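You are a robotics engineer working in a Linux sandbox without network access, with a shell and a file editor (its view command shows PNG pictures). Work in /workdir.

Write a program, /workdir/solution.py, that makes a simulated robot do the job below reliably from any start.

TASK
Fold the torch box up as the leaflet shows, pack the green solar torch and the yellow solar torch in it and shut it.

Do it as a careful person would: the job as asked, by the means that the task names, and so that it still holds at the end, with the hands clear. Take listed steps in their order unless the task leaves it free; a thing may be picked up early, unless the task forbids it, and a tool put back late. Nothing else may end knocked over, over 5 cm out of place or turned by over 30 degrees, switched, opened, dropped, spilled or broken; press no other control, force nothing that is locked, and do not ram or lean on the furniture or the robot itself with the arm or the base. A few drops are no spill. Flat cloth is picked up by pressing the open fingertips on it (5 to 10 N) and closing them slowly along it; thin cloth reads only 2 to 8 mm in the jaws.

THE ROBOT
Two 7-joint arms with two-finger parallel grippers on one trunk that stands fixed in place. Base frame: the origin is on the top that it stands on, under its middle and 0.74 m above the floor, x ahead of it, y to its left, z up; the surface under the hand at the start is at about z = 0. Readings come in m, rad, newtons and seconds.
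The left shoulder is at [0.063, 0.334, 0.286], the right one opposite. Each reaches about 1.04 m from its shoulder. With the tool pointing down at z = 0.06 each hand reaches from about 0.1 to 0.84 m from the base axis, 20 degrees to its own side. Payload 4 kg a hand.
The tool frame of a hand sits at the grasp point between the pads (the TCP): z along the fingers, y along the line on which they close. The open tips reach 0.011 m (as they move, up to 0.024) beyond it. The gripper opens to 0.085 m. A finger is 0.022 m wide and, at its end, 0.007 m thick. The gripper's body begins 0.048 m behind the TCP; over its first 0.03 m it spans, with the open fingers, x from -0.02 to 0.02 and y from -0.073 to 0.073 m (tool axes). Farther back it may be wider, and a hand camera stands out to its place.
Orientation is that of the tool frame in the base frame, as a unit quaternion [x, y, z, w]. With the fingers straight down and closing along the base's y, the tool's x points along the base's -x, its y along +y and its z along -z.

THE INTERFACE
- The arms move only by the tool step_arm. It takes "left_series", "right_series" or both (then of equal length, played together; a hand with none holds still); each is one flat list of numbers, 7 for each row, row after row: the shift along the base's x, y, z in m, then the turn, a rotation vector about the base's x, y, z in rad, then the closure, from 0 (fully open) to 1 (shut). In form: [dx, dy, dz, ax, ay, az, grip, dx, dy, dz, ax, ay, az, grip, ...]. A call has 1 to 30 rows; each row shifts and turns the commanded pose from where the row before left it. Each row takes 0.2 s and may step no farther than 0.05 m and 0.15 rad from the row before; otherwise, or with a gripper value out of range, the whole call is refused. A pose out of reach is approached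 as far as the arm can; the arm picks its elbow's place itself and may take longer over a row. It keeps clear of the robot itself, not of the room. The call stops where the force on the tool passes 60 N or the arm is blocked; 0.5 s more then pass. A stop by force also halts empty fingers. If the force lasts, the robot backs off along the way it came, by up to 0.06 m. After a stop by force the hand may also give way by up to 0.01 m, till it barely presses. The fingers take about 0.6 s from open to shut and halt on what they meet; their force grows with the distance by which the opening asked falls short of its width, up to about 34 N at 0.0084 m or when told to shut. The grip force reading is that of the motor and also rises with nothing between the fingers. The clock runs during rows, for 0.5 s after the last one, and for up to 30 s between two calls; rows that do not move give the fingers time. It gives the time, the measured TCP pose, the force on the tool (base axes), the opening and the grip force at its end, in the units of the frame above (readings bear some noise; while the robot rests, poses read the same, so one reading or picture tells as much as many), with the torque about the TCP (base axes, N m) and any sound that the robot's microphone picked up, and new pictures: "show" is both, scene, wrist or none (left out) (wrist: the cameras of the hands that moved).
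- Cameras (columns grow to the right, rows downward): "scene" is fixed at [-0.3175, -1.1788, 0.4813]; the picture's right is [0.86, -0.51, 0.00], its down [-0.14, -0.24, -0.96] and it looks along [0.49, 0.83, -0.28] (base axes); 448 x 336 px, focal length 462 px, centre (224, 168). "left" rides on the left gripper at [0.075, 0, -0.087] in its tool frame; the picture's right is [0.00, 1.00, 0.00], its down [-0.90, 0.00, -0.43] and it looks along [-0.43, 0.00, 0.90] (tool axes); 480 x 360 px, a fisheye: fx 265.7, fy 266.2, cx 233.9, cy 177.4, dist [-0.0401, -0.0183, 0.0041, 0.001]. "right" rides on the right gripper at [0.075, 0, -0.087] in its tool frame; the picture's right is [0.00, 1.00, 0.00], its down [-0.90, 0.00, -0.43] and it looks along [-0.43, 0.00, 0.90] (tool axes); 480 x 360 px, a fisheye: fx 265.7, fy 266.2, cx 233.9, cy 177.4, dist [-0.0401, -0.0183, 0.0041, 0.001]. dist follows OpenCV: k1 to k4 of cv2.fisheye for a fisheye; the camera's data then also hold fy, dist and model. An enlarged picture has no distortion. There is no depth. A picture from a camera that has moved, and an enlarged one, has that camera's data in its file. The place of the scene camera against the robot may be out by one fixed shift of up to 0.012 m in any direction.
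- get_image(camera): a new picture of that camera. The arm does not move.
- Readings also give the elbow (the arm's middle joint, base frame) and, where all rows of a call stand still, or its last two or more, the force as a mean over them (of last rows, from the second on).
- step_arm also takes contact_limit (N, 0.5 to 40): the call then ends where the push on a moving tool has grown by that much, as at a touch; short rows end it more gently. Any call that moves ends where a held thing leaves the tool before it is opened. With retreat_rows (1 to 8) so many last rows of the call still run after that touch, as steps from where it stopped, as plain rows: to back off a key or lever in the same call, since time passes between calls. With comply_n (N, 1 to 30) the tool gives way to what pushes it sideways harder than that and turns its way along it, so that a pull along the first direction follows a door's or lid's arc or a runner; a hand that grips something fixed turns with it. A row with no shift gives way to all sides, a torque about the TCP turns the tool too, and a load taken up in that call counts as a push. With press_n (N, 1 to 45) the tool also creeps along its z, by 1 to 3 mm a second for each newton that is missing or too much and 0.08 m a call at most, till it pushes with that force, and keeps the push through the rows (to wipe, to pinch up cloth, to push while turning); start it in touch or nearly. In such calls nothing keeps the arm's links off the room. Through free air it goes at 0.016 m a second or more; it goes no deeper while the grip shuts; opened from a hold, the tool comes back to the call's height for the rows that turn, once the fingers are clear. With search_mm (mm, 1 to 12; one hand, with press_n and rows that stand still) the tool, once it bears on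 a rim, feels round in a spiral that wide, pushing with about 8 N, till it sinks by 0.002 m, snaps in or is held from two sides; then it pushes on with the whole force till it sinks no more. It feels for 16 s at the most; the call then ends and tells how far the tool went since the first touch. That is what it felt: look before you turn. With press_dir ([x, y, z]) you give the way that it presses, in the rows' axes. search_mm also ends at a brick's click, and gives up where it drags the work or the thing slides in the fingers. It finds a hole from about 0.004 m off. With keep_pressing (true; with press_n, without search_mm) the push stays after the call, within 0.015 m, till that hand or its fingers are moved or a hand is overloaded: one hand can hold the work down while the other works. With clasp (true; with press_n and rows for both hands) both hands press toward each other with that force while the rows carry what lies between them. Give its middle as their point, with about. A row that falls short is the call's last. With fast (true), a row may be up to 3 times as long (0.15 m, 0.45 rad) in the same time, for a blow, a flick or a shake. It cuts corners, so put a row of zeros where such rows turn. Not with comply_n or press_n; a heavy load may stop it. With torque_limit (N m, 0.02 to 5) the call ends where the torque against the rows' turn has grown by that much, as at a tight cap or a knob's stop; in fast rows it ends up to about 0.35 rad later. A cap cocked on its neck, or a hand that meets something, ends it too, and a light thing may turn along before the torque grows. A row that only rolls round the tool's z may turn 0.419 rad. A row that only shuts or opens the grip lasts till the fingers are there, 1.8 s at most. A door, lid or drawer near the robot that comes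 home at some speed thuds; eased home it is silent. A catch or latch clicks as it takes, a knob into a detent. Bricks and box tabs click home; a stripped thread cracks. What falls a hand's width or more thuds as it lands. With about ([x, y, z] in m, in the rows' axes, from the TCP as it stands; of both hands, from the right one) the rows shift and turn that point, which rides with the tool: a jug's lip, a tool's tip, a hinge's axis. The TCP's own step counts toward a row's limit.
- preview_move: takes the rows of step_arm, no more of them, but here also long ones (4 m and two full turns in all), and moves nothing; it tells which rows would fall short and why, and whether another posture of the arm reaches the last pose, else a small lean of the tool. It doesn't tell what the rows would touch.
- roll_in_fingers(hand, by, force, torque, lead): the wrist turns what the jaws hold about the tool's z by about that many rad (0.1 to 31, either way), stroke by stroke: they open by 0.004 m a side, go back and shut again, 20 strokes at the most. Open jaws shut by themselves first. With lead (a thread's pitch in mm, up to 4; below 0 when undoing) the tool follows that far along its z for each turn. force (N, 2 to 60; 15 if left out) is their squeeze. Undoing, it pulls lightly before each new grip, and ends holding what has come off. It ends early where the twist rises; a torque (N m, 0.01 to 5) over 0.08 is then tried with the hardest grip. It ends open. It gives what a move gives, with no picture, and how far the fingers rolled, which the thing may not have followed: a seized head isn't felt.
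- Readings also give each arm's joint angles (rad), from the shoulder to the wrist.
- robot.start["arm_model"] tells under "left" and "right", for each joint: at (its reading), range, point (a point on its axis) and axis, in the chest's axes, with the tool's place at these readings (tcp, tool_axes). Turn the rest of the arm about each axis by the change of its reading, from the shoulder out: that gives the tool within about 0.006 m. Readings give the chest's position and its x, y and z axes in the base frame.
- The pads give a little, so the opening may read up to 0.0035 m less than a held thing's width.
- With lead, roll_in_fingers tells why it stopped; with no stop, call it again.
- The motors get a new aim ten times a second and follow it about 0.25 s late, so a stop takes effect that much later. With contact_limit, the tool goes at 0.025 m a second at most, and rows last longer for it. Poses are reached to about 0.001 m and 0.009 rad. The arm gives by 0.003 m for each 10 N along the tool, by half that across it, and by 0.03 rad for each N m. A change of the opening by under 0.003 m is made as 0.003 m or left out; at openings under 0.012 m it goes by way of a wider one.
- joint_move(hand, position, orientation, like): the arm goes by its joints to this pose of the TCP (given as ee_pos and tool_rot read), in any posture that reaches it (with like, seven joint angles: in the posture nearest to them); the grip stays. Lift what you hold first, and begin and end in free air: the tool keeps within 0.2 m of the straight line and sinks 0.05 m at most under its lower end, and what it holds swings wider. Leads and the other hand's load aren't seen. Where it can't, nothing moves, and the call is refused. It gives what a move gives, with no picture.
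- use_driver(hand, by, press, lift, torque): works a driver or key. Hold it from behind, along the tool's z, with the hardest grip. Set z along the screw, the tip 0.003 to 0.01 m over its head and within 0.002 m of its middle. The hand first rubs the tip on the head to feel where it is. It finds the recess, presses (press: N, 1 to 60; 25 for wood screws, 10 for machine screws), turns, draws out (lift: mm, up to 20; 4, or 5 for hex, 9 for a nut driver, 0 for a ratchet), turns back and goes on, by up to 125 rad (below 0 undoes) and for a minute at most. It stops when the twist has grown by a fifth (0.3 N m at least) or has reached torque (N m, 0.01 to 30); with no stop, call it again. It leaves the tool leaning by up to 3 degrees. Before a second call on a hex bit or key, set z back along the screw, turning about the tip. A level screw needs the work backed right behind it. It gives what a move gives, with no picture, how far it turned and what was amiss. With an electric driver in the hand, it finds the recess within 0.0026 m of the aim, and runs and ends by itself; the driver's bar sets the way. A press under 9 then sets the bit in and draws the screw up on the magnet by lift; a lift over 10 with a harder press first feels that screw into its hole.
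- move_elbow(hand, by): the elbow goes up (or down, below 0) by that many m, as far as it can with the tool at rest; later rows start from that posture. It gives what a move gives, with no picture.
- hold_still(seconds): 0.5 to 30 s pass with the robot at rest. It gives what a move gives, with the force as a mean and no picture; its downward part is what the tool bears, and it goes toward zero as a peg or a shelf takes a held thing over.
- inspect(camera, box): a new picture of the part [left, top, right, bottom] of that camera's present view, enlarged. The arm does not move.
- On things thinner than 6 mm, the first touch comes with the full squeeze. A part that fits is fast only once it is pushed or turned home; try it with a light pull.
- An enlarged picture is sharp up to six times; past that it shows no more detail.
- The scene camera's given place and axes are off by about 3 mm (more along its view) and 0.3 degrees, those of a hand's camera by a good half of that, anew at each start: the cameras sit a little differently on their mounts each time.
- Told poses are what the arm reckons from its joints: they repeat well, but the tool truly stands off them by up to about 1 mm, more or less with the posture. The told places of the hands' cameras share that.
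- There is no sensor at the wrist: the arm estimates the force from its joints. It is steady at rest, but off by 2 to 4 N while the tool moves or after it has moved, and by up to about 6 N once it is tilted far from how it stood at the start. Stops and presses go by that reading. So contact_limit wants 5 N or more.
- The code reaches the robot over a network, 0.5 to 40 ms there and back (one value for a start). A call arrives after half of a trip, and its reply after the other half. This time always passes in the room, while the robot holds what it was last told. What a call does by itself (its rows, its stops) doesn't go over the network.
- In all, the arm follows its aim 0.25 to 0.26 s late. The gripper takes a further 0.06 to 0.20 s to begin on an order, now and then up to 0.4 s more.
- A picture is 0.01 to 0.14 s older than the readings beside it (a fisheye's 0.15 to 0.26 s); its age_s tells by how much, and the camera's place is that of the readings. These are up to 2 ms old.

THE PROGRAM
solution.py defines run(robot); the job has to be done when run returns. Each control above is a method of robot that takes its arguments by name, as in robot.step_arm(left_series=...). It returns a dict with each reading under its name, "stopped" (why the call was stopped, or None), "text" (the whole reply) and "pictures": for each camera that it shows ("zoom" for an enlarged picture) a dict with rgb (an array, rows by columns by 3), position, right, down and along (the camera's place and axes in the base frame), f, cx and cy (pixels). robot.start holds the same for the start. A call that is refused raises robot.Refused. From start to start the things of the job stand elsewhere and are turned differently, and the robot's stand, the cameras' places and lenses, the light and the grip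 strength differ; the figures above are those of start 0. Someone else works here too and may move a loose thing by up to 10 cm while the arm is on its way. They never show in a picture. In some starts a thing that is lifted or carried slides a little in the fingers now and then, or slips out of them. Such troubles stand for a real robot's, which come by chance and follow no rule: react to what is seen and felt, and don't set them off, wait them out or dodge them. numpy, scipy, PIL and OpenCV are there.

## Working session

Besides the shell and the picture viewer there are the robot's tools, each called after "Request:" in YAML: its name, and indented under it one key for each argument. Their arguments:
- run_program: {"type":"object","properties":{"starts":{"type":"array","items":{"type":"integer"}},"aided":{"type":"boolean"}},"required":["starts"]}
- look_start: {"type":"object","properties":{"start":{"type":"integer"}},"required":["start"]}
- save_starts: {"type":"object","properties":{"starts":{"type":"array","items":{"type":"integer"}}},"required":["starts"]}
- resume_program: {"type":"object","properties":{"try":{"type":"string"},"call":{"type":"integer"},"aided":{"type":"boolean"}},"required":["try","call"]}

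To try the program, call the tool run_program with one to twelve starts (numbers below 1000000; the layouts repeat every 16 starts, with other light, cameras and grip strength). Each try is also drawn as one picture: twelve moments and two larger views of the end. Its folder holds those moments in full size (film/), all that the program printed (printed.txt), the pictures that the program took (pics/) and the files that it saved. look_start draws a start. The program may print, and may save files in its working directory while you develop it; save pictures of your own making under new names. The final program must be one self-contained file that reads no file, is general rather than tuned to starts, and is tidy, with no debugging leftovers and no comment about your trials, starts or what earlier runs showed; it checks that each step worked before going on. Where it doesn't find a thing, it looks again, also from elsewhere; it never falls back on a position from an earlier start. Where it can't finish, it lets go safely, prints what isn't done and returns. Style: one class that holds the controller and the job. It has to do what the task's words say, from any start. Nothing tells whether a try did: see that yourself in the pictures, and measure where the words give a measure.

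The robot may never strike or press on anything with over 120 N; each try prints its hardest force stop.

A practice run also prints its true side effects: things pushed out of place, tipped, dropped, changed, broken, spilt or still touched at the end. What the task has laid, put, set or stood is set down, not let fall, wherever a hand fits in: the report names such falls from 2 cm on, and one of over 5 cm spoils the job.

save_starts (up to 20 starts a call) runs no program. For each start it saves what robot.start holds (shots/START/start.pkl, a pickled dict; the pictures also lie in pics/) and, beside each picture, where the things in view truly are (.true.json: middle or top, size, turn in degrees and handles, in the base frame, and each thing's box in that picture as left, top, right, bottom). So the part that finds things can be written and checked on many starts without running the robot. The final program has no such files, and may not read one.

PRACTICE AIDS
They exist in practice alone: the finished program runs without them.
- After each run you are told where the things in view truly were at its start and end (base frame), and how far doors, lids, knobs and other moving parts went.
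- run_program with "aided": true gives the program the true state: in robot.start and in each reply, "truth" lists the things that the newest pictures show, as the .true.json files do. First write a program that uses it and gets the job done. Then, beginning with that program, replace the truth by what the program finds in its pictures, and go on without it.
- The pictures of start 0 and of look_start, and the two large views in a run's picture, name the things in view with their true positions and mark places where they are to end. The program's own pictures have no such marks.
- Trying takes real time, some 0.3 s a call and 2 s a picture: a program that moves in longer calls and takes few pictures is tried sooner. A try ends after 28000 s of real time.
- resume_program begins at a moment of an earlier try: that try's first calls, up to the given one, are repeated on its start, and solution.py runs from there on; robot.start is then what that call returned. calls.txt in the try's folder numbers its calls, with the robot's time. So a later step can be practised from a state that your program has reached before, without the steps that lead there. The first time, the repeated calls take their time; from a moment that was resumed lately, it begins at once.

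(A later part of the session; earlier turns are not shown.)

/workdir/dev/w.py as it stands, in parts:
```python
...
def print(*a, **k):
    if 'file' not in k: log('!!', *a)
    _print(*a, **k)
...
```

Request:
run_program:
  starts: [400,401,402,403,404,405,406,407,408,410,412,414]

```text
start 400: the program ran to its end; ended at 1534 s after 726 calls; force stops 0; side effects: none; picture: runs/130_start400/film.png
truly, at the start (base frame, m): torch box middle [0.174, -0.157, 0.001], turned 10.0 degrees; green solar torch middle [0.265, 0.233, 0.024], turned -113.0 degrees; torch box inside top [0.174, -0.156, 0.002], turned 10.0 degrees; yellow solar torch middle [0.262, -0.457, 0.024], turned -72.0 degrees; box leaflet middle [0.492, -0.079, 0.133], turned -86.0 degrees; torch box right back ear middle [0.288, -0.025, 0.001], turned to 0.0 degrees (shut 90.0, open 0.0); torch box right side middle [0.309, -0.132, 0.001], turned to -0.0 degrees (shut 90.0, open 0.0); torch box right lid wing middle [0.256, 0.093, 0.001], turned to 0.0 degrees (shut 90.0, open 0.0); torch box right front ear middle [0.328, -0.24, 0.001], turned to -0.0 degrees (shut 90.0, open 0.0); torch box back wall middle [0.153, -0.044, 0.001], turned to -0.0 degrees (shut 90.0, open 0.0); torch box lid middle [0.133, 0.066, 0.001], turned to 0.0 degrees (shut 90.0, open 0.0); torch box front wall middle [0.195, -0.27, 0.001], turned to -0.0 degrees (shut 90.0, open 0.0); torch box wall top middle [0.201, -0.305, 0.001], turned to -0.0 degrees (shut 90.0, open 0.0); torch box lid flap middle [0.114, 0.171, 0.001], turned to -0.0 degrees (shut 90.0, open 0.0); torch box inner wall middle [0.208, -0.34, 0.001], turned to -0.0 degrees (shut 90.0, open 0.0); torch box left back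 ear middle [0.02, -0.074, 0.001], turned to 0.0 degrees (shut 90.0, open 0.0)
truly, at the end (base frame, m): torch box middle [0.247, -0.149, 0.001], turned -1.0 degrees; green solar torch middle [0.247, -0.169, 0.026], turned -91.0 degrees; torch box inside top [0.247, -0.148, 0.002], turned -1.0 degrees; yellow solar torch middle [0.246, -0.107, 0.026], turned 89.0 degrees; mirror cone middle [0.313, 0.6, 0.009], turned -90.0 degrees; lantern globe middle [0.313, 0.72, 0.03], turned -90.0 degrees; solar lid middle [0.183, 0.6, 0.005], turned -90.0 degrees; lantern foot middle [0.263, 0.86, 0.02], turned -90.0 degrees; torch box wall top middle [0.246, -0.229, 0.067], turned to 86.7 degrees (shut 90.0, open 0.0); torch box front wall middle [0.246, -0.232, 0.034], turned to 89.6 degrees (shut 90.0, open 0.0); torch box inner wall middle [0.246, -0.226, 0.035], turned to 92.6 degrees (shut 90.0, open 0.0); torch box lid flap middle [0.246, -0.223, 0.038], turned to 88.1 degrees (shut 90.0, open 0.0)
truly, parts that move: torch box right back ear turns from 90 (shut) to 0 (open) degrees: 0 at the start, -55.8 to 152.7 on the way, 89.5 at the end; torch box right side turns from 90 (shut) to 0 (open) degrees: -0 at the start, -0 to 157.1 on the way, 89.8 at the end; torch box right lid wing turns from 90 (shut) to 0 (open) degrees: 0 at the start, 0 to 157.2 on the way, 92.5 at the end; torch box right front ear turns from 90 (shut) to 0 (open) degrees: -0 at the start, -55.9 to 153.6 on the way, 89.6 at the end; torch box back wall turns from 90 (shut) to 0 (open) degrees: -0 at the start, -1 to 90.4 on the way, 88.2 at the end; torch box lid turns from 90 (shut) to 0 (open) degrees: 0 at the start, -1.5 to 91.9 on the way, 91.9 at the end; torch box front wall turns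 from 90 (shut) to 0 (open) degrees: -0 at the start, -2 to 90.4 on the way, 89.6 at the end; torch box wall top turns from 90 (shut) to 0 (open) degrees: -0 at the start, -0.1 to 100.7 on the way, 86.7 at the end
The box is folded, packed and shut.

start 401: the program ran to its end; ended at 1394 s after 657 calls; force stops 0; side effects: none; picture: runs/130_start401/film.png
truly, at the start (base frame, m): torch box middle [0.193, -0.121, 0.001], turned -166.0 degrees; green solar torch middle [0.119, -0.633, 0.024], turned 122.0 degrees; torch box inside top [0.194, -0.122, 0.002], turned -166.0 degrees; yellow solar torch middle [0.211, 0.136, 0.024], turned 68.0 degrees; solar lid middle [0.117, -0.95, 0.005], turned 90.0 degrees; mirror cone middle [-0.013, -0.95, 0.009], turned 90.0 degrees; torch box left side middle [0.326, -0.087, 0.001], turned to 0.0 degrees (shut 90.0, open 0.0); lantern globe middle [-0.013, -1.07, 0.03], turned 90.0 degrees; torch box left back ear middle [0.352, -0.193, 0.001], turned to 0.0 degrees (shut 90.0, open 0.0); torch box left front ear middle [0.298, 0.019, 0.001], turned to -0.0 degrees (shut 90.0, open 0.0); torch box left lid wing middle [0.373, -0.313, 0.001], turned to 0.0 degrees (shut 90.0, open 0.0)
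truly, at the end (base frame, m): torch box wall top middle [0.244, 0.23, 0.067], turned to 86.7 degrees (shut 90.0, open 0.0); solar lid middle [0.117, -0.95, 0.005], turned 90.0 degrees; torch box inner wall middle [0.244, 0.227, 0.035], turned to 92.6 degrees (shut 90.0, open 0.0)
truly, parts that move: torch box left side turns from 90 (shut) to 0 (open) degrees: 0 at the start, 0 to 157.9 on the way, 90.4 at the end; torch box left back ear turns from 90 (shut) to 0 (open) degrees: 0 at the start, -58.8 to 152.1 on the way, 89.6 at the end; torch box left front ear turns from 90 (shut) to 0 (open) degrees: -0 at the start, -58.8 to 153.7 on the way, 89.6 at the end; torch box left lid wing turns from 90 (shut) to 0 (open) degrees: 0 at the start, 0 to 158.6 on the way, 93.5 at the end; torch box lid flap turns from 90 (shut) to 0 (open) degrees: -0 at the start, -0 to 98.4 on the way, 87.9 at the end; torch box lid turns from 90 (shut) to 0 (open) degrees: -0 at the start, -1.6 to 92.1 on the way, 92.1 at the end; torch box right lid wing turns from 90 (shut) to 0 (open) degrees: 0 at the start, 0 to 155.9 on the way, 91.4 at the end; torch box front wall turns from 90 (shut) to 0 (open) degrees: -0 at the start, -1.6 to 90.4 on the way, 89.6 at the end
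The box is folded, packed and shut.

start 402: the program ran to its end; ended at 1509 s after 702 calls; force stops 0; side effects: none; picture: runs/130_start402/film.png
truly, at the start (base frame, m): torch box middle [0.216, -0.157, 0.001], turned -179.0 degrees; green solar torch middle [0.159, -0.535, 0.024], turned 75.0 degrees; torch box inside top [0.216, -0.158, 0.002], turned -179.0 degrees; yellow solar torch middle [0.179, 0.191, 0.024], turned 73.0 degrees; torch box left front ear middle [0.351, -0.046, 0.001], turned to -0.0 degrees (shut 90.0, open 0.0); torch box left side middle [0.352, -0.155, 0.001], turned to -0.0 degrees (shut 90.0, open 0.0); torch box wall top middle [0.214, -0.007, 0.001], turned to -0.0 degrees (shut 90.0, open 0.0); torch box front wall middle [0.214, -0.042, 0.001], turned to -0.0 degrees (shut 90.0, open 0.0); torch box inner wall middle [0.213, 0.028, 0.001], turned to -0.0 degrees (shut 90.0, open 0.0); torch box lid flap middle [0.22, -0.491, 0.001], turned to -0.0 degrees (shut 90.0, open 0.0); torch box left back ear middle [0.354, -0.264, 0.001], turned to 0.0 degrees (shut 90.0, open 0.0); solar lid middle [0.117, -0.9, 0.005], turned 90.0 degrees; torch box right front ear middle [0.078, -0.05, 0.001], turned to -0.0 degrees (shut 90.0, open 0.0); torch box back wall middle [0.217, -0.272, 0.001], turned to -0.0 degrees (shut 90.0, open 0.0); torch box right lid wing middle [0.093, -0.39, 0.001], turned to 0.0 degrees (shut 90.0, open 0.0); torch box lid middle [0.219, -0.384, 0.001], turned to 0.0 degrees (shut 90.0, open 0.0)
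truly, at the end (base frame, m): solar lid middle [0.117, -0.9, 0.005], turned 90.0 degrees; torch box wall top middle [0.245, 0.228, 0.067], turned to 86.7 degrees (shut 90.0, open 0.0); torch box front wall middle [0.245, 0.231, 0.034], turned to 89.6 degrees (shut 90.0, open 0.0); torch box inner wall middle [0.245, 0.225, 0.035], turned to 92.7 degrees (shut 90.0, open 0.0); torch box lid flap middle [0.245, 0.222, 0.037], turned to 87.7 degrees (shut 90.0, open 0.0)
truly, parts that move: torch box left front ear turns from 90 (shut) to 0 (open) degrees: -0 at the start, -61 to 153.2 on the way, 89.6 at the end; torch box left side turns from 90 (shut) to 0 (open) degrees: -0 at the start, -0 to 158.5 on the way, 90 at the end; torch box wall top turns from 90 (shut) to 0 (open) degrees: -0 at the start, -0.1 to 100.4 on the way, 86.7 at the end; torch box front wall turns from 90 (shut) to 0 (open) degrees: -0 at the start, -1.4 to 90.4 on the way, 89.6 at the end; torch box inner wall turns from 90 (shut) to 0 (open) degrees: -0 at the start, -1.7 to 106.8 on the way, 92.7 at the end; torch box lid flap turns from 90 (shut) to 0 (open) degrees: -0 at the start, -0 to 96.4 on the way, 87.7 at the end; torch box left back ear turns from 90 (shut) to 0 (open) degrees: 0 at the start, -61 to 152.5 on the way, 89.5 at the end; torch box right front ear turns from 90 (shut) to 0 (open) degrees: -0 at the start, -56 to 152.7 on the way, 89.6 at the end
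The box is folded, packed and shut.

start 403: the program ran to its end; ended at 1530 s after 702 calls; force stops 0; side effects: none; picture: runs/130_start403/film.png
truly, at the start (base frame, m): torch box middle [0.167, -0.128, 0.001], turned 5.0 degrees; green solar torch middle [0.233, 0.312, 0.024], turned -80.0 degrees; torch box inside top [0.167, -0.127, 0.002], turned 5.0 degrees; yellow solar torch middle [0.245, -0.356, 0.024], turned -75.0 degrees; box leaflet middle [0.494, -0.157, 0.133], turned -97.0 degrees; torch box right front ear middle [0.312, -0.226, 0.001], turned to -0.0 degrees (shut 90.0, open 0.0); torch box right back ear middle [0.295, -0.008, 0.001], turned to 0.0 degrees (shut 90.0, open 0.0); torch box right side middle [0.304, -0.117, 0.001], turned to -0.0 degrees (shut 90.0, open 0.0); torch box inner wall middle [0.182, -0.313, 0.001], turned to -0.0 degrees (shut 90.0, open 0.0); torch box wall top middle [0.179, -0.278, 0.001], turned to -0.0 degrees (shut 90.0, open 0.0); torch box right lid wing middle [0.275, 0.112, 0.001], turned to 0.0 degrees (shut 90.0, open 0.0)
truly, at the end (base frame, m): torch box middle [0.246, -0.145, 0.001], turned -1.0 degrees; green solar torch middle [0.243, -0.165, 0.026], turned -91.0 degrees; torch box inside top [0.246, -0.144, 0.002], turned -1.0 degrees; yellow solar torch middle [0.247, -0.102, 0.026], turned 88.0 degrees; mirror cone middle [0.313, 0.7, 0.009], turned -90.0 degrees; lantern globe middle [0.313, 0.82, 0.03], turned -90.0 degrees; lantern foot middle [0.263, 0.96, 0.02], turned -90.0 degrees; torch box wall top middle [0.244, -0.225, 0.067], turned to 86.7 degrees (shut 90.0, open 0.0); torch box front wall middle [0.244, -0.228, 0.034], turned to 89.6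 degrees (shut 90.0, open 0.0); torch box inner wall middle [0.244, -0.223, 0.035], turned to 92.7 degrees (shut 90.0, open 0.0); torch box lid flap middle [0.244, -0.219, 0.036], turned to 87.5 degrees (shut 90.0, open 0.0)
truly, parts that move: torch box right front ear turns from 90 (shut) to 0 (open) degrees: -0 at the start, -54.3 to 152.9 on the way, 89.6 at the end; torch box right back ear turns from 90 (shut) to 0 (open) degrees: 0 at the start, -54.2 to 152.9 on the way, 89.6 at the end; torch box right side turns from 90 (shut) to 0 (open) degrees: -0 at the start, -0 to 156.7 on the way, 90.4 at the end; torch box inner wall turns from 90 (shut) to 0 (open) degrees: -0 at the start, -0.3 to 107.2 on the way, 92.7 at the end; torch box wall top turns from 90 (shut) to 0 (open) degrees: -0 at the start, -0.1 to 100.6 on the way, 86.7 at the end; torch box right lid wing turns from 90 (shut) to 0 (open) degrees: 0 at the start, 0 to 157.6 on the way, 92.9 at the end; torch box back wall turns from 90 (shut) to 0 (open) degrees: -0 at the start, -1.6 to 90.4 on the way, 88.2 at the end; torch box lid turns from 90 (shut) to 0 (open) degrees: 0 at the start, -2.3 to 92.5 on the way, 92.5 at the end
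While trying to raise the back wall: the left hand was stopped in row 11 (left hand): the held thing left the tool; the commanded pose is now the measured one.
The box is folded, packed and shut.

start 404: the program ran to its end; ended at 1309 s after 621 calls; force stops 0; side effects: none; picture: runs/130_start404/film.png
truly, at the start (base frame, m): torch box middle [0.114, 0.154, 0.001], turned 173.0 degrees; green solar torch middle [0.236, -0.257, 0.024], turned 97.0 degrees; torch box inside top [0.114, 0.153, 0.002], turned 173.0 degrees; yellow solar torch middle [0.209, 0.522, 0.024], turned 64.0 degrees; torch box left back ear middle [0.236, 0.029, 0.001], turned to 0.0 degrees (shut 90.0, open 0.0); torch box left side middle [0.25, 0.137, 0.001], turned to 0.0 degrees (shut 90.0, open 0.0); torch box left lid wing middle [0.211, -0.091, 0.001], turned to 0.0 degrees (shut 90.0, open 0.0); torch box left front ear middle [0.263, 0.245, 0.001], turned to -0.0 degrees (shut 90.0, open 0.0); torch box back wall middle [0.1, 0.039, 0.001], turned to -0.0 degrees (shut 90.0, open 0.0); torch box lid middle [0.087, -0.071, 0.001], turned to 0.0 degrees (shut 90.0, open 0.0); torch box front wall middle [0.129, 0.268, 0.001], turned to -0.0 degrees (shut 90.0, open 0.0); torch box wall top middle [0.133, 0.303, 0.001], turned to -0.0 degrees (shut 90.0, open 0.0)
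truly, at the end (base frame, m): solar lid middle [0.117, -0.6, 0.005], turned 90.0 degrees; mirror cone middle [-0.013, -0.6, 0.009], turned 90.0 degrees; lantern globe middle [-0.013, -0.72, 0.03], turned 90.0 degrees; lantern foot middle [0.037, -0.86, 0.02], turned 90.0 degrees; torch box wall top middle [0.244, 0.231, 0.067], turned to 86.7 degrees (shut 90.0, open 0.0); torch box inner wall middle [0.244, 0.228, 0.035], turned to 92.6 degrees (shut 90.0, open 0.0)
truly, parts that move: torch box left back ear turns from 90 (shut) to 0 (open) degrees: 0 at the start, -26.1 to 153.5 on the way, 89.5 at the end; torch box left side turns from 90 (shut) to 0 (open) degrees: 0 at the start, 0 to 148.8 on the way, 89.9 at the end; torch box left lid wing turns from 90 (shut) to 0 (open) degrees: 0 at the start, 0 to 158 on the way, 92.9 at the end; torch box left front ear turns from 90 (shut) to 0 (open) degrees: -0 at the start, -26.1 to 153.2 on the way, 89.6 at the end; torch box back wall turns from 90 (shut) to 0 (open) degrees: -0 at the start, -1.6 to 90.4 on the way, 88.2 at the end; torch box lid turns from 90 (shut) to 0 (open) degrees: 0 at the start, -1.5 to 92.3 on the way, 92.3 at the end; torch box front wall turns from 90 (shut) to 0 (open) degrees: -0 at the start, -1.9 to 90.4 on the way, 89.6 at the end; torch box wall top turns from 90 (shut) to 0 (open) degrees: -0 at the start, -0.1 to 100.3 on the way, 86.7 at the end
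The box is folded, packed and shut.

start 405: the program ran to its end; ended at 1395 s after 639 calls; force stops 0; side effects: none; picture: runs/130_start405/film.png
truly, at the start (base frame, m): torch box middle [0.208, -0.145, 0.001], turned 168.0 degrees; green solar torch middle [0.121, -0.576, 0.024], turned 119.0 degrees; torch box inside top [0.208, -0.147, 0.002], turned 168.0 degrees; yellow solar torch middle [0.183, 0.189, 0.024], turned 119.0 degrees; torch box left front ear middle [0.364, -0.068, 0.001], turned to -0.0 degrees (shut 90.0, open 0.0); solar lid middle [0.117, -0.9, 0.005], turned 90.0 degrees; mirror cone middle [-0.013, -0.9, 0.009], turned 90.0 degrees; torch box inner wall middle [0.248, 0.036, 0.001], turned to -0.0 degrees (shut 90.0, open 0.0); torch box wall top middle [0.24, 0.002, 0.001], turned to -0.0 degrees (shut 90.0, open 0.0); torch box front wall middle [0.233, -0.033, 0.001], turned to -0.0 degrees (shut 90.0, open 0.0); torch box left side middle [0.341, -0.175, 0.001], turned to -0.0 degrees (shut 90.0, open 0.0); lantern globe middle [-0.013, -1.02, 0.03], turned 90.0 degrees; torch box right front ear middle [0.098, -0.01, 0.001], turned to -0.0 degrees (shut 90.0, open 0.0); torch box left back ear middle [0.318, -0.281, 0.001], turned to 0.0 degrees (shut 90.0, open 0.0); torch box back wall middle [0.183, -0.258, 0.001], turned to -0.0 degrees (shut 90.0, open 0.0); torch box right side middle [0.074, -0.116, 0.001], turned to -0.0 degrees (shut 90.0, open 0.0)
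truly, at the end (base frame, m): solar lid middle [0.117, -0.9, 0.005], turned 90.0 degrees; torch box wall top middle [0.246, 0.226, 0.067], turned to 86.9 degrees (shut 90.0, open 0.0); torch box front wall middle [0.246, 0.229, 0.034], turned to 89.6 degrees (shut 90.0, open 0.0); torch box inner wall middle [0.246, 0.223, 0.035], turned to 92.4 degrees (shut 90.0, open 0.0)
truly, parts that move: torch box left front ear turns from 90 (shut) to 0 (open) degrees: -0 at the start, -57.8 to 152.7 on the way, 89.6 at the end; torch box inner wall turns from 90 (shut) to 0 (open) degrees: -0 at the start, -0.3 to 106.4 on the way, 92.4 at the end; torch box wall top turns from 90 (shut) to 0 (open) degrees: -0 at the start, -0 to 100.8 on the way, 86.9 at the end; torch box front wall turns from 90 (shut) to 0 (open) degrees: -0 at the start, -0 to 90.4 on the way, 89.6 at the end; torch box left side turns from 90 (shut) to 0 (open) degrees: -0 at the start, -0 to 157.6 on the way, 90.1 at the end; torch box right front ear turns from 90 (shut) to 0 (open) degrees: -0 at the start, -60.7 to 153.1 on the way, 89.6 at the end; torch box left back ear turns from 90 (shut) to 0 (open) degrees: 0 at the start, -57.8 to 152.5 on the way, 89.5 at the end; torch box back wall turns from 90 (shut) to 0 (open) degrees: -0 at the start, -3 to 90.4 on the way, 88.2 at the end
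The box is folded, packed and shut.

start 406: the program ran to its end; ended at 1380 s after 639 calls; force stops 0; side effects: none; picture: runs/130_start406/film.png
truly, at the start (base frame, m): torch box middle [0.193, -0.043, 0.001], turned 166.0 degrees; green solar torch middle [0.208, -0.566, 0.024], turned 75.0 degrees; torch box inside top [0.193, -0.044, 0.002], turned 166.0 degrees; yellow solar torch middle [0.068, 0.202, 0.024], turned 99.0 degrees; torch box left front ear middle [0.352, 0.03, 0.001], turned to -0.0 degrees (shut 90.0, open 0.0); torch box left side middle [0.325, -0.076, 0.001], turned to -0.0 degrees (shut 90.0, open 0.0); torch box front wall middle [0.221, 0.069, 0.001], turned to -0.0 degrees (shut 90.0, open 0.0); torch box wall top middle [0.23, 0.103, 0.001], turned to -0.0 degrees (shut 90.0, open 0.0); torch box left back ear middle [0.298, -0.182, 0.001], turned to 0.0 degrees (shut 90.0, open 0.0); torch box inner wall middle [0.238, 0.137, 0.001], turned to -0.0 degrees (shut 90.0, open 0.0); torch box back wall middle [0.165, -0.154, 0.001], turned to -0.0 degrees (shut 90.0, open 0.0); torch box right front ear middle [0.088, 0.097, 0.001], turned to -0.0 degrees (shut 90.0, open 0.0); torch box left lid wing middle [0.258, -0.297, 0.001], turned to 0.0 degrees (shut 90.0, open 0.0); torch box right side middle [0.06, -0.009, 0.001], turned to -0.0 degrees (shut 90.0, open 0.0); torch box lid middle [0.137, -0.262, 0.001], turned to 0.0 degrees (shut 90.0, open 0.0); torch box right back ear middle [0.034, -0.115, 0.001], turned to 0.0 degrees (shut 90.0, open 0.0)
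truly, at the end (base frame, m): solar lid middle [0.117, -0.9, 0.005], turned 90.0 degrees; torch box wall top middle [0.245, 0.228, 0.067], turned to 86.5 degrees (shut 90.0, open 0.0); torch box inner wall middle [0.245, 0.225, 0.035], turned to 92.9 degrees (shut 90.0, open 0.0)
truly, parts that move: torch box left front ear turns from 90 (shut) to 0 (open) degrees: -0 at the start, -59 to 153.6 on the way, 89.6 at the end; torch box left side turns from 90 (shut) to 0 (open) degrees: -0 at the start, -0 to 157.9 on the way, 90 at the end; torch box front wall turns from 90 (shut) to 0 (open) degrees: -0 at the start, -1.4 to 90.4 on the way, 89.6 at the end; torch box wall top turns from 90 (shut) to 0 (open) degrees: -0 at the start, -0.1 to 100.6 on the way, 86.5 at the end; torch box left back ear turns from 90 (shut) to 0 (open) degrees: 0 at the start, -59 to 152.3 on the way, 89.5 at the end; torch box inner wall turns from 90 (shut) to 0 (open) degrees: -0 at the start, -0 to 105.6 on the way, 92.9 at the end; torch box back wall turns from 90 (shut) to 0 (open) degrees: -0 at the start, -2.3 to 90.4 on the way, 88.2 at the end; torch box right front ear turns from 90 (shut) to 0 (open) degrees: -0 at the start, -63.8 to 153.2 on the way, 89.6 at the end
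The box is folded, packed and shut.

start 407: the program ran to its end; ended at 1490 s after 708 calls; force stops 0; side effects: none; picture: runs/130_start407/film.png
truly, at the start (base frame, m): torch box middle [0.097, -0.155, 0.001], turned -177.0 degrees; green solar torch middle [0.186, -0.618, 0.024], turned 62.0 degrees; torch box inside top [0.097, -0.156, 0.002], turned -177.0 degrees; yellow solar torch middle [0.03, 0.169, 0.024], turned 95.0 degrees; torch box lid flap middle [0.113, -0.488, 0.001], turned to -0.0 degrees (shut 90.0, open 0.0); solar lid middle [0.067, -0.95, 0.005], turned 90.0 degrees; mirror cone middle [-0.063, -0.95, 0.009], turned 90.0 degrees; torch box left front ear middle [0.228, -0.039, 0.001], turned to -0.0 degrees (shut 90.0, open 0.0); torch box right lid wing middle [-0.018, -0.391, 0.001], turned to 0.0 degrees (shut 90.0, open 0.0); torch box lid middle [0.108, -0.381, 0.001], turned to 0.0 degrees (shut 90.0, open 0.0); torch box left side middle [0.234, -0.148, 0.001], turned to 0.0 degrees (shut 90.0, open 0.0)
truly, at the end (base frame, m): torch box wall top middle [0.242, 0.227, 0.067], turned to 86.7 degrees (shut 90.0, open 0.0); torch box front wall middle [0.242, 0.229, 0.034], turned to 89.6 degrees (shut 90.0, open 0.0); torch box inner wall middle [0.242, 0.224, 0.035], turned to 92.7 degrees (shut 90.0, open 0.0); torch box lid flap middle [0.242, 0.22, 0.036], turned to 87.6 degrees (shut 90.0, open 0.0)
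truly, parts that move: torch box lid flap turns from 90 (shut) to 0 (open) degrees: -0 at the start, -0 to 98.7 on the way, 87.6 at the end; torch box left front ear turns from 90 (shut) to 0 (open) degrees: -0 at the start, -57.1 to 153.2 on the way, 89.6 at the end; torch box right lid wing turns from 90 (shut) to 0 (open) degrees: 0 at the start, 0 to 157.5 on the way, 92.1 at the end; torch box lid turns from 90 (shut) to 0 (open) degrees: 0 at the start, -1.5 to 92.4 on the way, 92.4 at the end; torch box left side turns from 90 (shut) to 0 (open) degrees: 0 at the start, 0 to 157.4 on the way, 90 at the end; torch box left lid wing turns from 90 (shut) to 0 (open) degrees: 0 at the start, 0 to 157.4 on the way, 92.2 at the end; torch box left back ear turns from 90 (shut) to 0 (open) degrees: 0 at the start, -57.1 to 152.5 on the way, 89.5 at the end; torch box inner wall turns from 90 (shut) to 0 (open) degrees: -0 at the start, -1.2 to 106.8 on the way, 92.7 at the end
The box is folded, packed and shut.

start 408: the program ran to its end; ended at 1924 s after 881 calls; force stops 0; side effects: none; picture: runs/130_start408/film.png
truly, at the start (base frame, m): torch box middle [0.0, 0.175, 0.001], turned 172.0 degrees; green solar torch middle [0.046, -0.219, 0.024], turned 100.0 degrees; torch box inside top [0.0, 0.174, 0.002], turned 172.0 degrees; yellow solar torch middle [0.043, 0.488, 0.024], turned 50.0 degrees; torch box left back ear middle [0.12, 0.048, 0.001], turned to 0.0 degrees (shut 90.0, open 0.0); torch box left side middle [0.135, 0.156, 0.001], turned to 0.0 degrees (shut 90.0, open 0.0); torch box left lid wing middle [0.092, -0.071, 0.001], turned to 0.0 degrees (shut 90.0, open 0.0); torch box left front ear middle [0.15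, 0.264, 0.001], turned to -0.0 degrees (shut 90.0, open 0.0)
truly, at the end (base frame, m): solar lid middle [-0.033, -0.65, 0.005], turned 90.0 degrees
truly, parts that move: torch box left back ear turns from 90 (shut) to 0 (open) degrees: 0 at the start, -60.2 to 153.3 on the way, 89.5 at the end; torch box left side turns from 90 (shut) to 0 (open) degrees: 0 at the start, 0 to 158.3 on the way, 89.9 at the end; torch box left lid wing turns from 90 (shut) to 0 (open) degrees: 0 at the start, 0 to 157.3 on the way, 92.2 at the end; torch box left front ear turns from 90 (shut) to 0 (open) degrees: -0 at the start, -60.3 to 152.7 on the way, 89.6 at the end; torch box inner wall turns from 90 (shut) to 0 (open) degrees: -0 at the start, -0.3 to 106.4 on the way, 91.9 at the end; torch box wall top turns from 90 (shut) to 0 (open) degrees: -0 at the start, -0 to 100.7 on the way, 87.4 at the end; torch box front wall turns from 90 (shut) to 0 (open) degrees: -0 at the start, -0.7 to 90.4 on the way, 89.6 at the end; torch box back wall turns from 90 (shut) to 0 (open) degrees: -0 at the start, -1.1 to 90.4 on the way, 88.2 at the end
The box is folded, packed and shut.

start 410: the program ran to its end; ended at 1480 s after 703 calls; force stops 0; side effects: none; picture: runs/130_start410/film.png
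truly, at the start (base frame, m): torch box middle [0.202, -0.167, 0.001], turned 164.0 degrees; green solar torch middle [0.169, -0.559, 0.024], turned 66.0 degrees; torch box inside top [0.202, -0.168, 0.002], turned 164.0 degrees; yellow solar torch middle [0.2, 0.168, 0.024], turned 64.0 degrees; torch box left front ear middle [0.363, -0.099, 0.001], turned to -0.0 degrees (shut 90.0, open 0.0); torch box inner wall middle [0.253, 0.011, 0.001], turned to -0.0 degrees (shut 90.0, open 0.0); torch box wall top middle [0.243, -0.022, 0.001], turned to -0.0 degrees (shut 90.0, open 0.0); torch box front wall middle [0.233, -0.056, 0.001], turned to -0.0 degrees (shut 90.0, open 0.0); torch box left side middle [0.334, -0.204, 0.001], turned to 0.0 degrees (shut 90.0, open 0.0); torch box lid flap middle [0.111, -0.488, 0.001], turned to -0.0 degrees (shut 90.0, open 0.0); torch box right front ear middle [0.101, -0.025, 0.001], turned to -0.0 degrees (shut 90.0, open 0.0); torch box left back ear middle [0.303, -0.309, 0.001], turned to 0.0 degrees (shut 90.0, open 0.0); torch box left lid wing middle [0.26, -0.423, 0.001], turned to 0.0 degrees (shut 90.0, open 0.0); torch box right side middle [0.071, -0.13, 0.001], turned to -0.0 degrees (shut 90.0, open 0.0); torch box lid middle [0.14, -0.385, 0.001], turned to 0.0 degrees (shut 90.0, open 0.0); solar lid middle [0.167, -0.95, 0.005], turned 90.0 degrees
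truly, at the end (base frame, m): torch box middle [0.248, 0.144, 0.001], turned -179.0 degrees; solar lid middle [0.167, -0.95, 0.005], turned 90.0 degrees; torch box wall top middle [0.247, 0.224, 0.067], turned to 86.8 degrees (shut 90.0, open 0.0); torch box inner wall middle [0.247, 0.222, 0.035], turned to 92.5 degrees (shut 90.0, open 0.0)
truly, parts that move: torch box left front ear turns from 90 (shut) to 0 (open) degrees: -0 at the start, -60.4 to 153.4 on the way, 89.6 at the end; torch box inner wall turns from 90 (shut) to 0 (open) degrees: -0 at the start, -1.6 to 105.9 on the way, 92.5 at the end; torch box wall top turns from 90 (shut) to 0 (open) degrees: -0 at the start, -0.1 to 100.6 on the way, 86.8 at the end; torch box front wall turns from 90 (shut) to 0 (open) degrees: -0 at the start, -1.2 to 90.4 on the way, 89.6 at the end; torch box left side turns from 90 (shut) to 0 (open) degrees: 0 at the start, 0 to 158.3 on the way, 90.1 at the end; torch box lid flap turns from 90 (shut) to 0 (open) degrees: -0 at the start, -0 to 98.9 on the way, 87.7 at the end; torch box right front ear turns from 90 (shut) to 0 (open) degrees: -0 at the start, -54 to 153.2 on the way, 89.6 at the end; torch box left back ear turns from 90 (shut) to 0 (open) degrees: 0 at the start, -60.4 to 152.7 on the way, 89.5 at the end
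The box is folded, packed and shut.

start 412: the program ran to its end; ended at 1368 s after 653 calls; force stops 0; side effects: none; picture: runs/130_start412/film.png
truly, at the start (base frame, m): torch box middle [0.244, -0.089, 0.001], turned 166.0 degrees; green solar torch middle [0.254, -0.553, 0.024], turned 120.0 degrees; torch box inside top [0.244, -0.091, 0.002], turned 166.0 degrees; yellow solar torch middle [0.245, 0.199, 0.024], turned 86.0 degrees; torch box left front ear middle [0.403, -0.016, 0.001], turned to -0.0 degrees (shut 90.0, open 0.0); torch box left side middle [0.377, -0.122, 0.001], turned to -0.0 degrees (shut 90.0, open 0.0); torch box left back ear middle [0.351, -0.228, 0.001], turned to 0.0 degrees (shut 90.0, open 0.0); torch box lid flap middle [0.165, -0.414, 0.001], turned to -0.0 degrees (shut 90.0, open 0.0); torch box front wall middle [0.272, 0.023, 0.001], turned to -0.0 degrees (shut 90.0, open 0.0); torch box wall top middle [0.28, 0.057, 0.001], turned to -0.0 degrees (shut 90.0, open 0.0); torch box inner wall middle [0.288, 0.091, 0.001], turned to -0.0 degrees (shut 90.0, open 0.0); solar lid middle [0.167, -0.95, 0.005], turned 90.0 degrees
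truly, at the end (base frame, m): solar lid middle [0.167, -0.95, 0.005], turned 90.0 degrees; torch box wall top middle [0.247, 0.229, 0.067], turned to 86.7 degrees (shut 90.0, open 0.0); torch box inner wall middle [0.247, 0.226, 0.035], turned to 92.7 degrees (shut 90.0, open 0.0)
truly, parts that move: torch box left front ear turns from 90 (shut) to 0 (open) degrees: -0 at the start, -49.4 to 153.5 on the way, 89.6 at the end; torch box left side turns from 90 (shut) to 0 (open) degrees: -0 at the start, -0 to 155.4 on the way, 90.2 at the end; torch box left back ear turns from 90 (shut) to 0 (open) degrees: 0 at the start, -49.3 to 152.2 on the way, 89.7 at the end; torch box lid flap turns from 90 (shut) to 0 (open) degrees: -0 at the start, -0 to 97.6 on the way, 87.3 at the end; torch box front wall turns from 90 (shut) to 0 (open) degrees: -0 at the start, -1.3 to 90.4 on the way, 89.6 at the end; torch box wall top turns from 90 (shut) to 0 (open) degrees: -0 at the start, -0.1 to 100.8 on the way, 86.7 at the end; torch box inner wall turns from 90 (shut) to 0 (open) degrees: -0 at the start, -1.6 to 107.8 on the way, 92.7 at the end; torch box left lid wing turns from 90 (shut) to 0 (open) degrees: 0 at the start, 0 to 158.3 on the way, 92.9 at the end
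The box is folded, packed and shut.

start 414: the program ran to its end; ended at 1610 s after 747 calls; force stops 0; side effects: none; picture: runs/130_start414/film.png
truly, at the start (base frame, m): torch box middle [0.096, -0.156, 0.001], turned 0.0 degrees; green solar torch middle [0.235, 0.359, 0.024], turned -76.0 degrees; torch box inside top [0.096, -0.155, 0.002], turned 0.0 degrees; yellow solar torch middle [0.267, -0.432, 0.024], turned -123.0 degrees; box leaflet middle [0.475, -0.033, 0.133], turned -98.0 degrees; torch box right front ear middle [0.232, -0.266, 0.001], turned to -0.0 degrees (shut 90.0, open 0.0); torch box right back ear middle [0.233, -0.048, 0.001], turned to 0.0 degrees (shut 90.0, open 0.0)
truly, at the end (base frame, m): torch box middle [0.231, -0.148, 0.001], turned -1.0 degrees; green solar torch middle [0.229, -0.167, 0.026], turned -91.0 degrees; torch box inside top [0.231, -0.147, 0.002], turned -1.0 degrees; yellow solar torch middle [0.234, -0.105, 0.026], turned 89.0 degrees; mirror cone middle [0.313, 0.7, 0.009], turned -90.0 degrees; solar lid middle [0.183, 0.7, 0.005], turned -90.0 degrees; lantern globe middle [0.313, 0.82, 0.03], turned -90.0 degrees; lantern foot middle [0.263, 0.96, 0.02], turned -90.0 degrees; torch box wall top middle [0.23, -0.228, 0.067], turned to 86.9 degrees (shut 90.0, open 0.0); torch box front wall middle [0.23, -0.23, 0.034], turned to 89.6 degrees (shut 90.0, open 0.0); torch box inner wall middle [0.23, -0.225, 0.035], turned to 92.5 degrees (shut 90.0, open 0.0); torch box lid flap middle [0.23, -0.222, 0.037], turned to 87.9 degrees (shut 90.0, open 0.0)
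truly, parts that move: torch box right front ear turns from 90 (shut) to 0 (open) degrees: -0 at the start, -53.2 to 152.8 on the way, 89.6 at the end; torch box right back ear turns from 90 (shut) to 0 (open) degrees: 0 at the start, -53.1 to 153.4 on the way, 89.9 at the end; torch box right lid wing turns from 90 (shut) to 0 (open) degrees: 0 at the start, 0 to 156.3 on the way, 91.7 at the end; torch box right side turns from 90 (shut) to 0 (open) degrees: -0 at the start, -0 to 156.4 on the way, 90 at the end; torch box inner wall turns from 90 (shut) to 0 (open) degrees: -0 at the start, -1.3 to 107.2 on the way, 92.5 at the end; torch box wall top turns from 90 (shut) to 0 (open) degrees: -0 at the start, -1.3 to 100.5 on the way, 86.9 at the end; torch box lid flap turns from 90 (shut) to 0 (open) degrees: -0 at the start, -0 to 98.5 on the way, 87.9 at the end; torch box lid turns from 90 (shut) to 0 (open) degrees: 0 at the start, -1.5 to 92.1 on the way, 92.1 at the end
The box is folded, packed and shut.
```

```bash
cd /workdir && ls runs/130_start400/film; cat > /tmp/m.py <<'E'
import cv2, numpy as np, glob, os, sys
runs = sorted(glob.glob('/workdir/runs/%s_*' % sys.argv[1]))
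A, B = [], []
for d in runs:
    f = cv2.imread(d + '/film.png')[600:1000, 53:586]; f = cv2.resize(f, (400, 300))
    cv2.putText(f, d[-3:], (5, 20), 0, 0.7, (0, 0, 255), 2); A.append(f)
    names = sorted((n for n in os.listdir(d + '/pics') if n.endswith('.png')), key=lambda n: int(n.split('_')[0]))
    p = [cv2.resize(cv2.imread(d + '/pics/' + n), (266, 200)) for n in (names[-3], names[-1])]
    p = np.hstack(p); cv2.putText(p, d[-3:], (5, 20), 0, 0.7, (0, 0, 255), 2); B.append(p)
def grid(L, n):
    L = L + [0 * L[0]] * (-len(L) % n); return np.vstack([np.hstack(L[i:i + n]) for i in range(0, len(L), n)])
cv2.imwrite('/workdir/a.png', grid(A, 4)); cv2.imwrite('/workdir/b.png', grid(B, 3))
E
python3 /tmp/m.py 130
```

```text
00_0s.png
01_43s.png
02_102s.png
03_149s.png
04_228s.png
05_363s.png
06_505s.png
07_798s.png
08_935s.png
09_1097s.png
10_1357s.png
11_1534s.png
```

View /workdir/a.png

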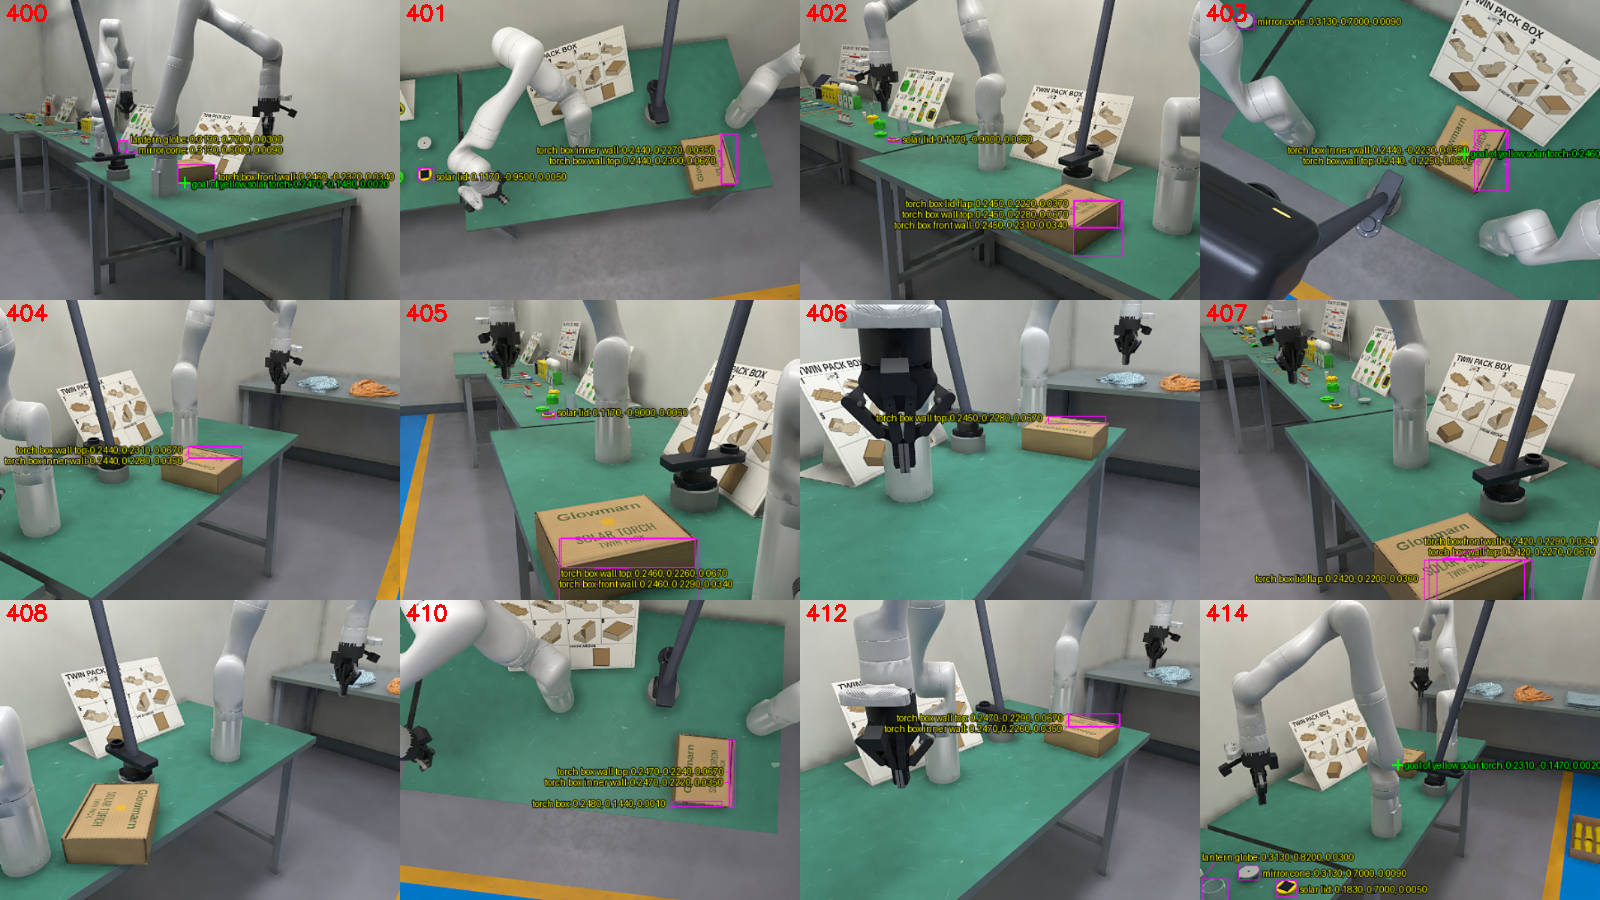

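View /workdir/b.png

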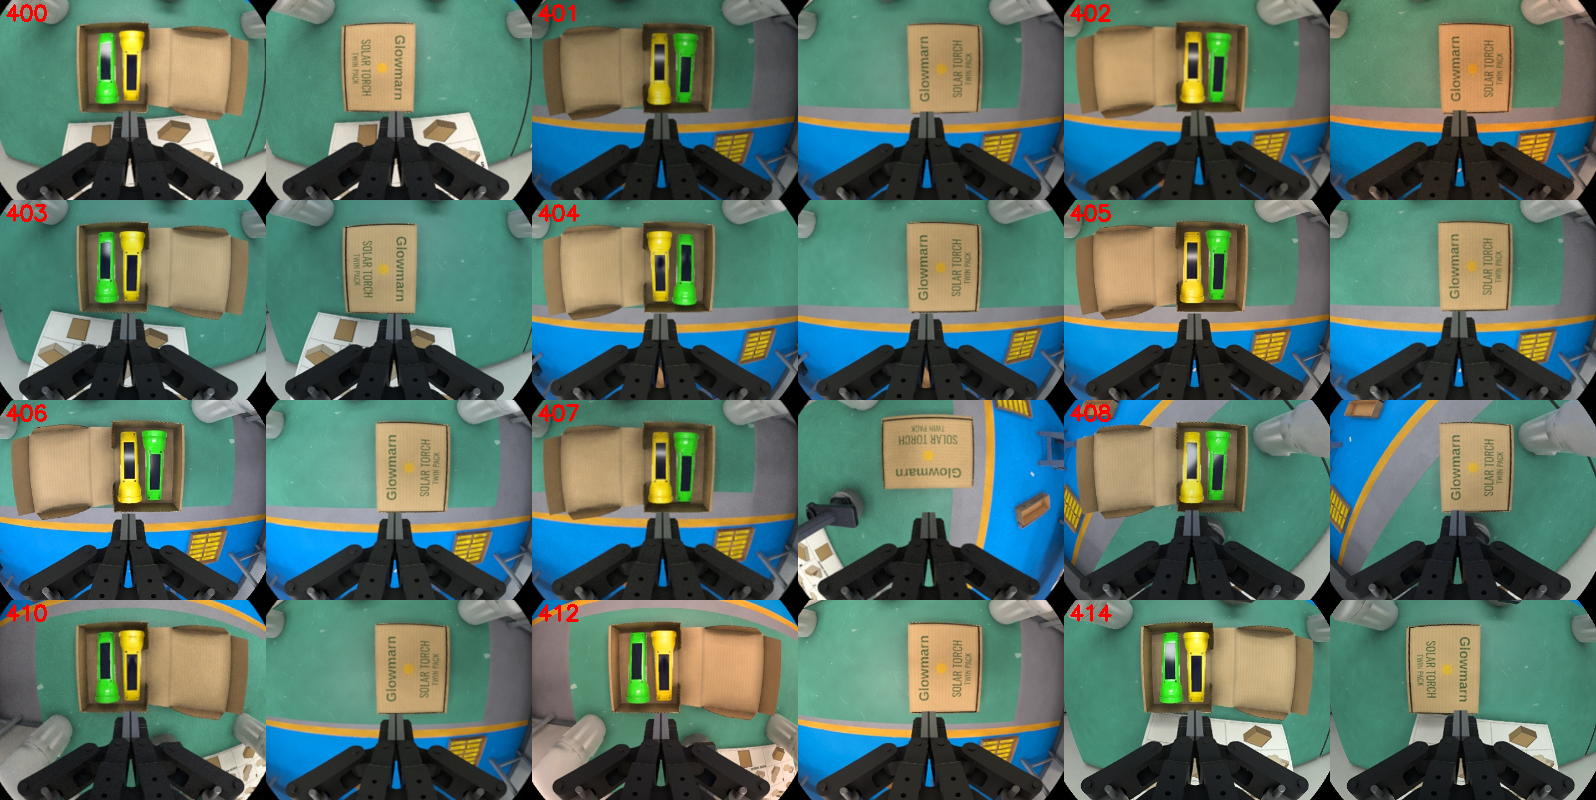

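```bash
cd /workdir && cat > /tmp/m2.py <<'E'
import cv2, numpy as np, os, sys
d = '/workdir/runs/130_start403'
names = sorted((n for n in os.listdir(d + '/pics') if n.endswith('.png') and not n.startswith('000')), key=lambda n: int(n.split('_')[0]))
calls = [l.split() for l in open(d + '/calls.txt') if 'get_image' in l]
print(len(names), len(calls))
L = []
for n, c in list(zip(names, calls))[-32:-12]:
    p = cv2.resize(cv2.imread(d + '/pics/' + n), (320, 240)); cv2.putText(p, c[0] + ' ' + c[1] + 's', (5, 20), 0, 0.6, (0, 0, 255), 2); L.append(p)
cv2.imwrite('/workdir/a.png', np.vstack([np.hstack(L[i:i + 5]) for i in range(0, 20, 5)]))
E
python3 /tmp/m2.py; for d in runs/130_*; do echo -n "$(basename $d) "; grep -c hold_still $d/calls.txt; done
```

```text
61 61
130_start400 21
130_start401 19
130_start402 19
130_start403 19
130_start404 19
130_start405 19
130_start406 19
130_start407 21
130_start408 19
130_start410 19
130_start412 19
130_start414 21
```

View /workdir/a.png

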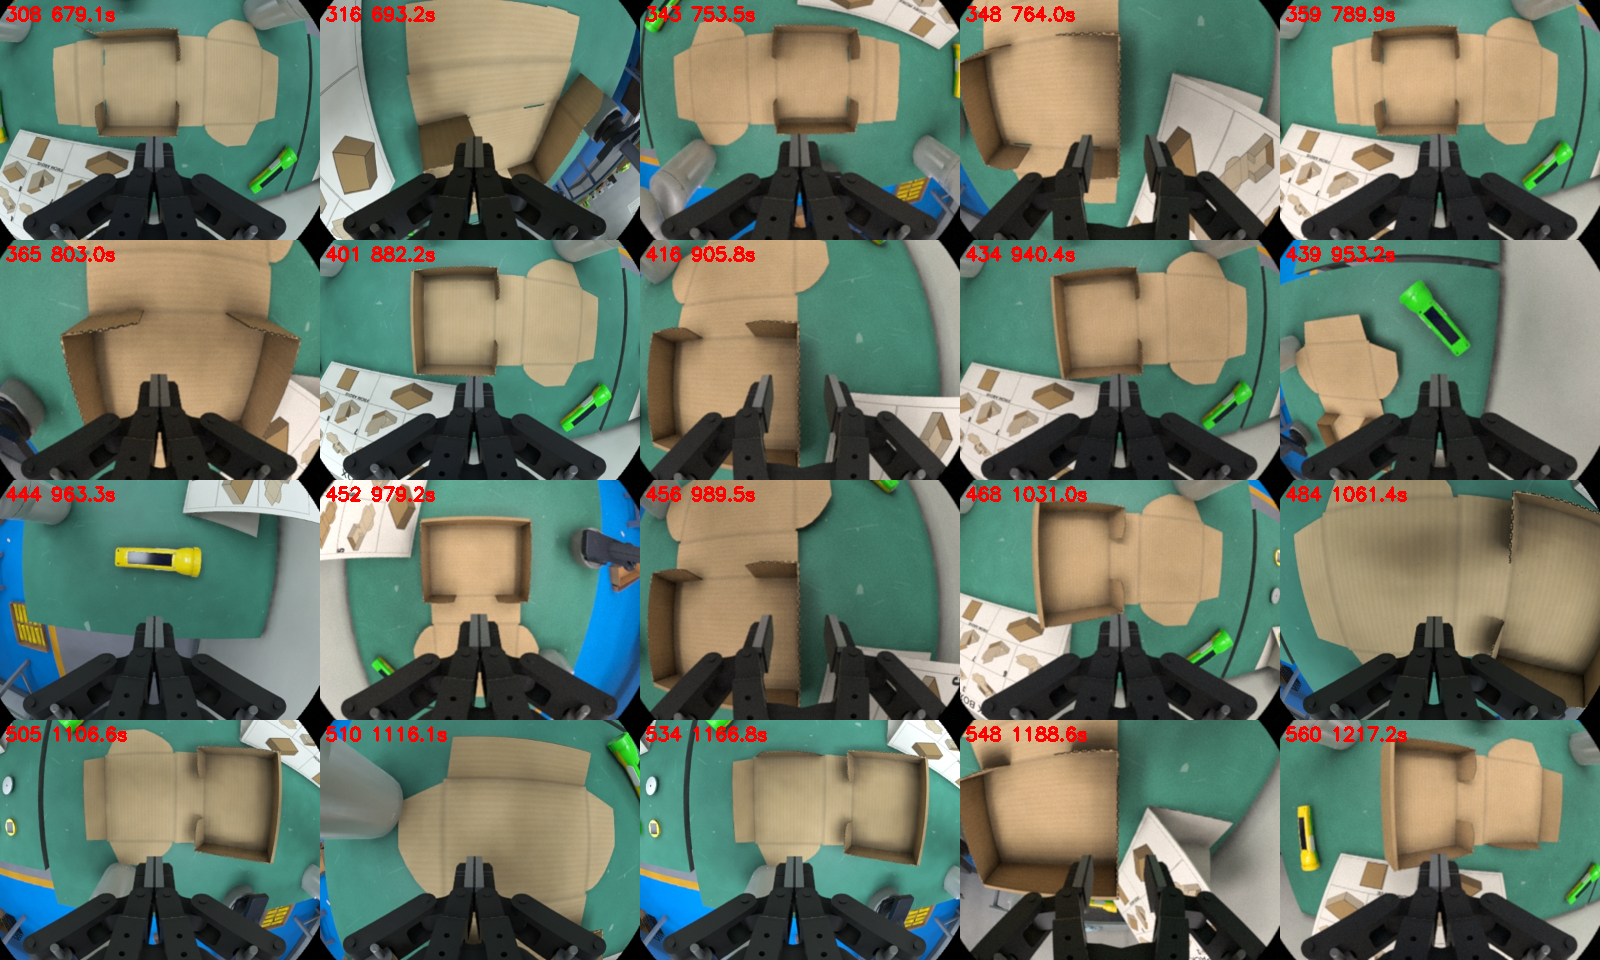

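```bash
cd /workdir && cat > /tmp/h.py <<'E'
import glob, sys
for d in sorted(glob.glob('/workdir/runs/%s_*' % sys.argv[1])):
    L = [l.split() for l in open(d + '/calls.txt') if l[0].isdigit()]
    print(d[-3:], ''.join(str(min(9, int(float(b[1]) - float(a[1]) + 0.01))) for a, b in zip(L, L[1:]) if b[3] == 'hold_still'))
E
python3 /tmp/h.py 130; cmp solution.py dev/final_v12.py && echo same
```

```text
400 373777773333737373775
401 3737777733737373775
402 3737777733737373775
403 3737777733737373775
404 3737777733737373775
405 3737777733737373775
406 3737777733737373775
407 373777773333737373775
408 3737777733737373775
410 3737777733737373775
412 3737777733737373775
414 373777773333737373775
same
```

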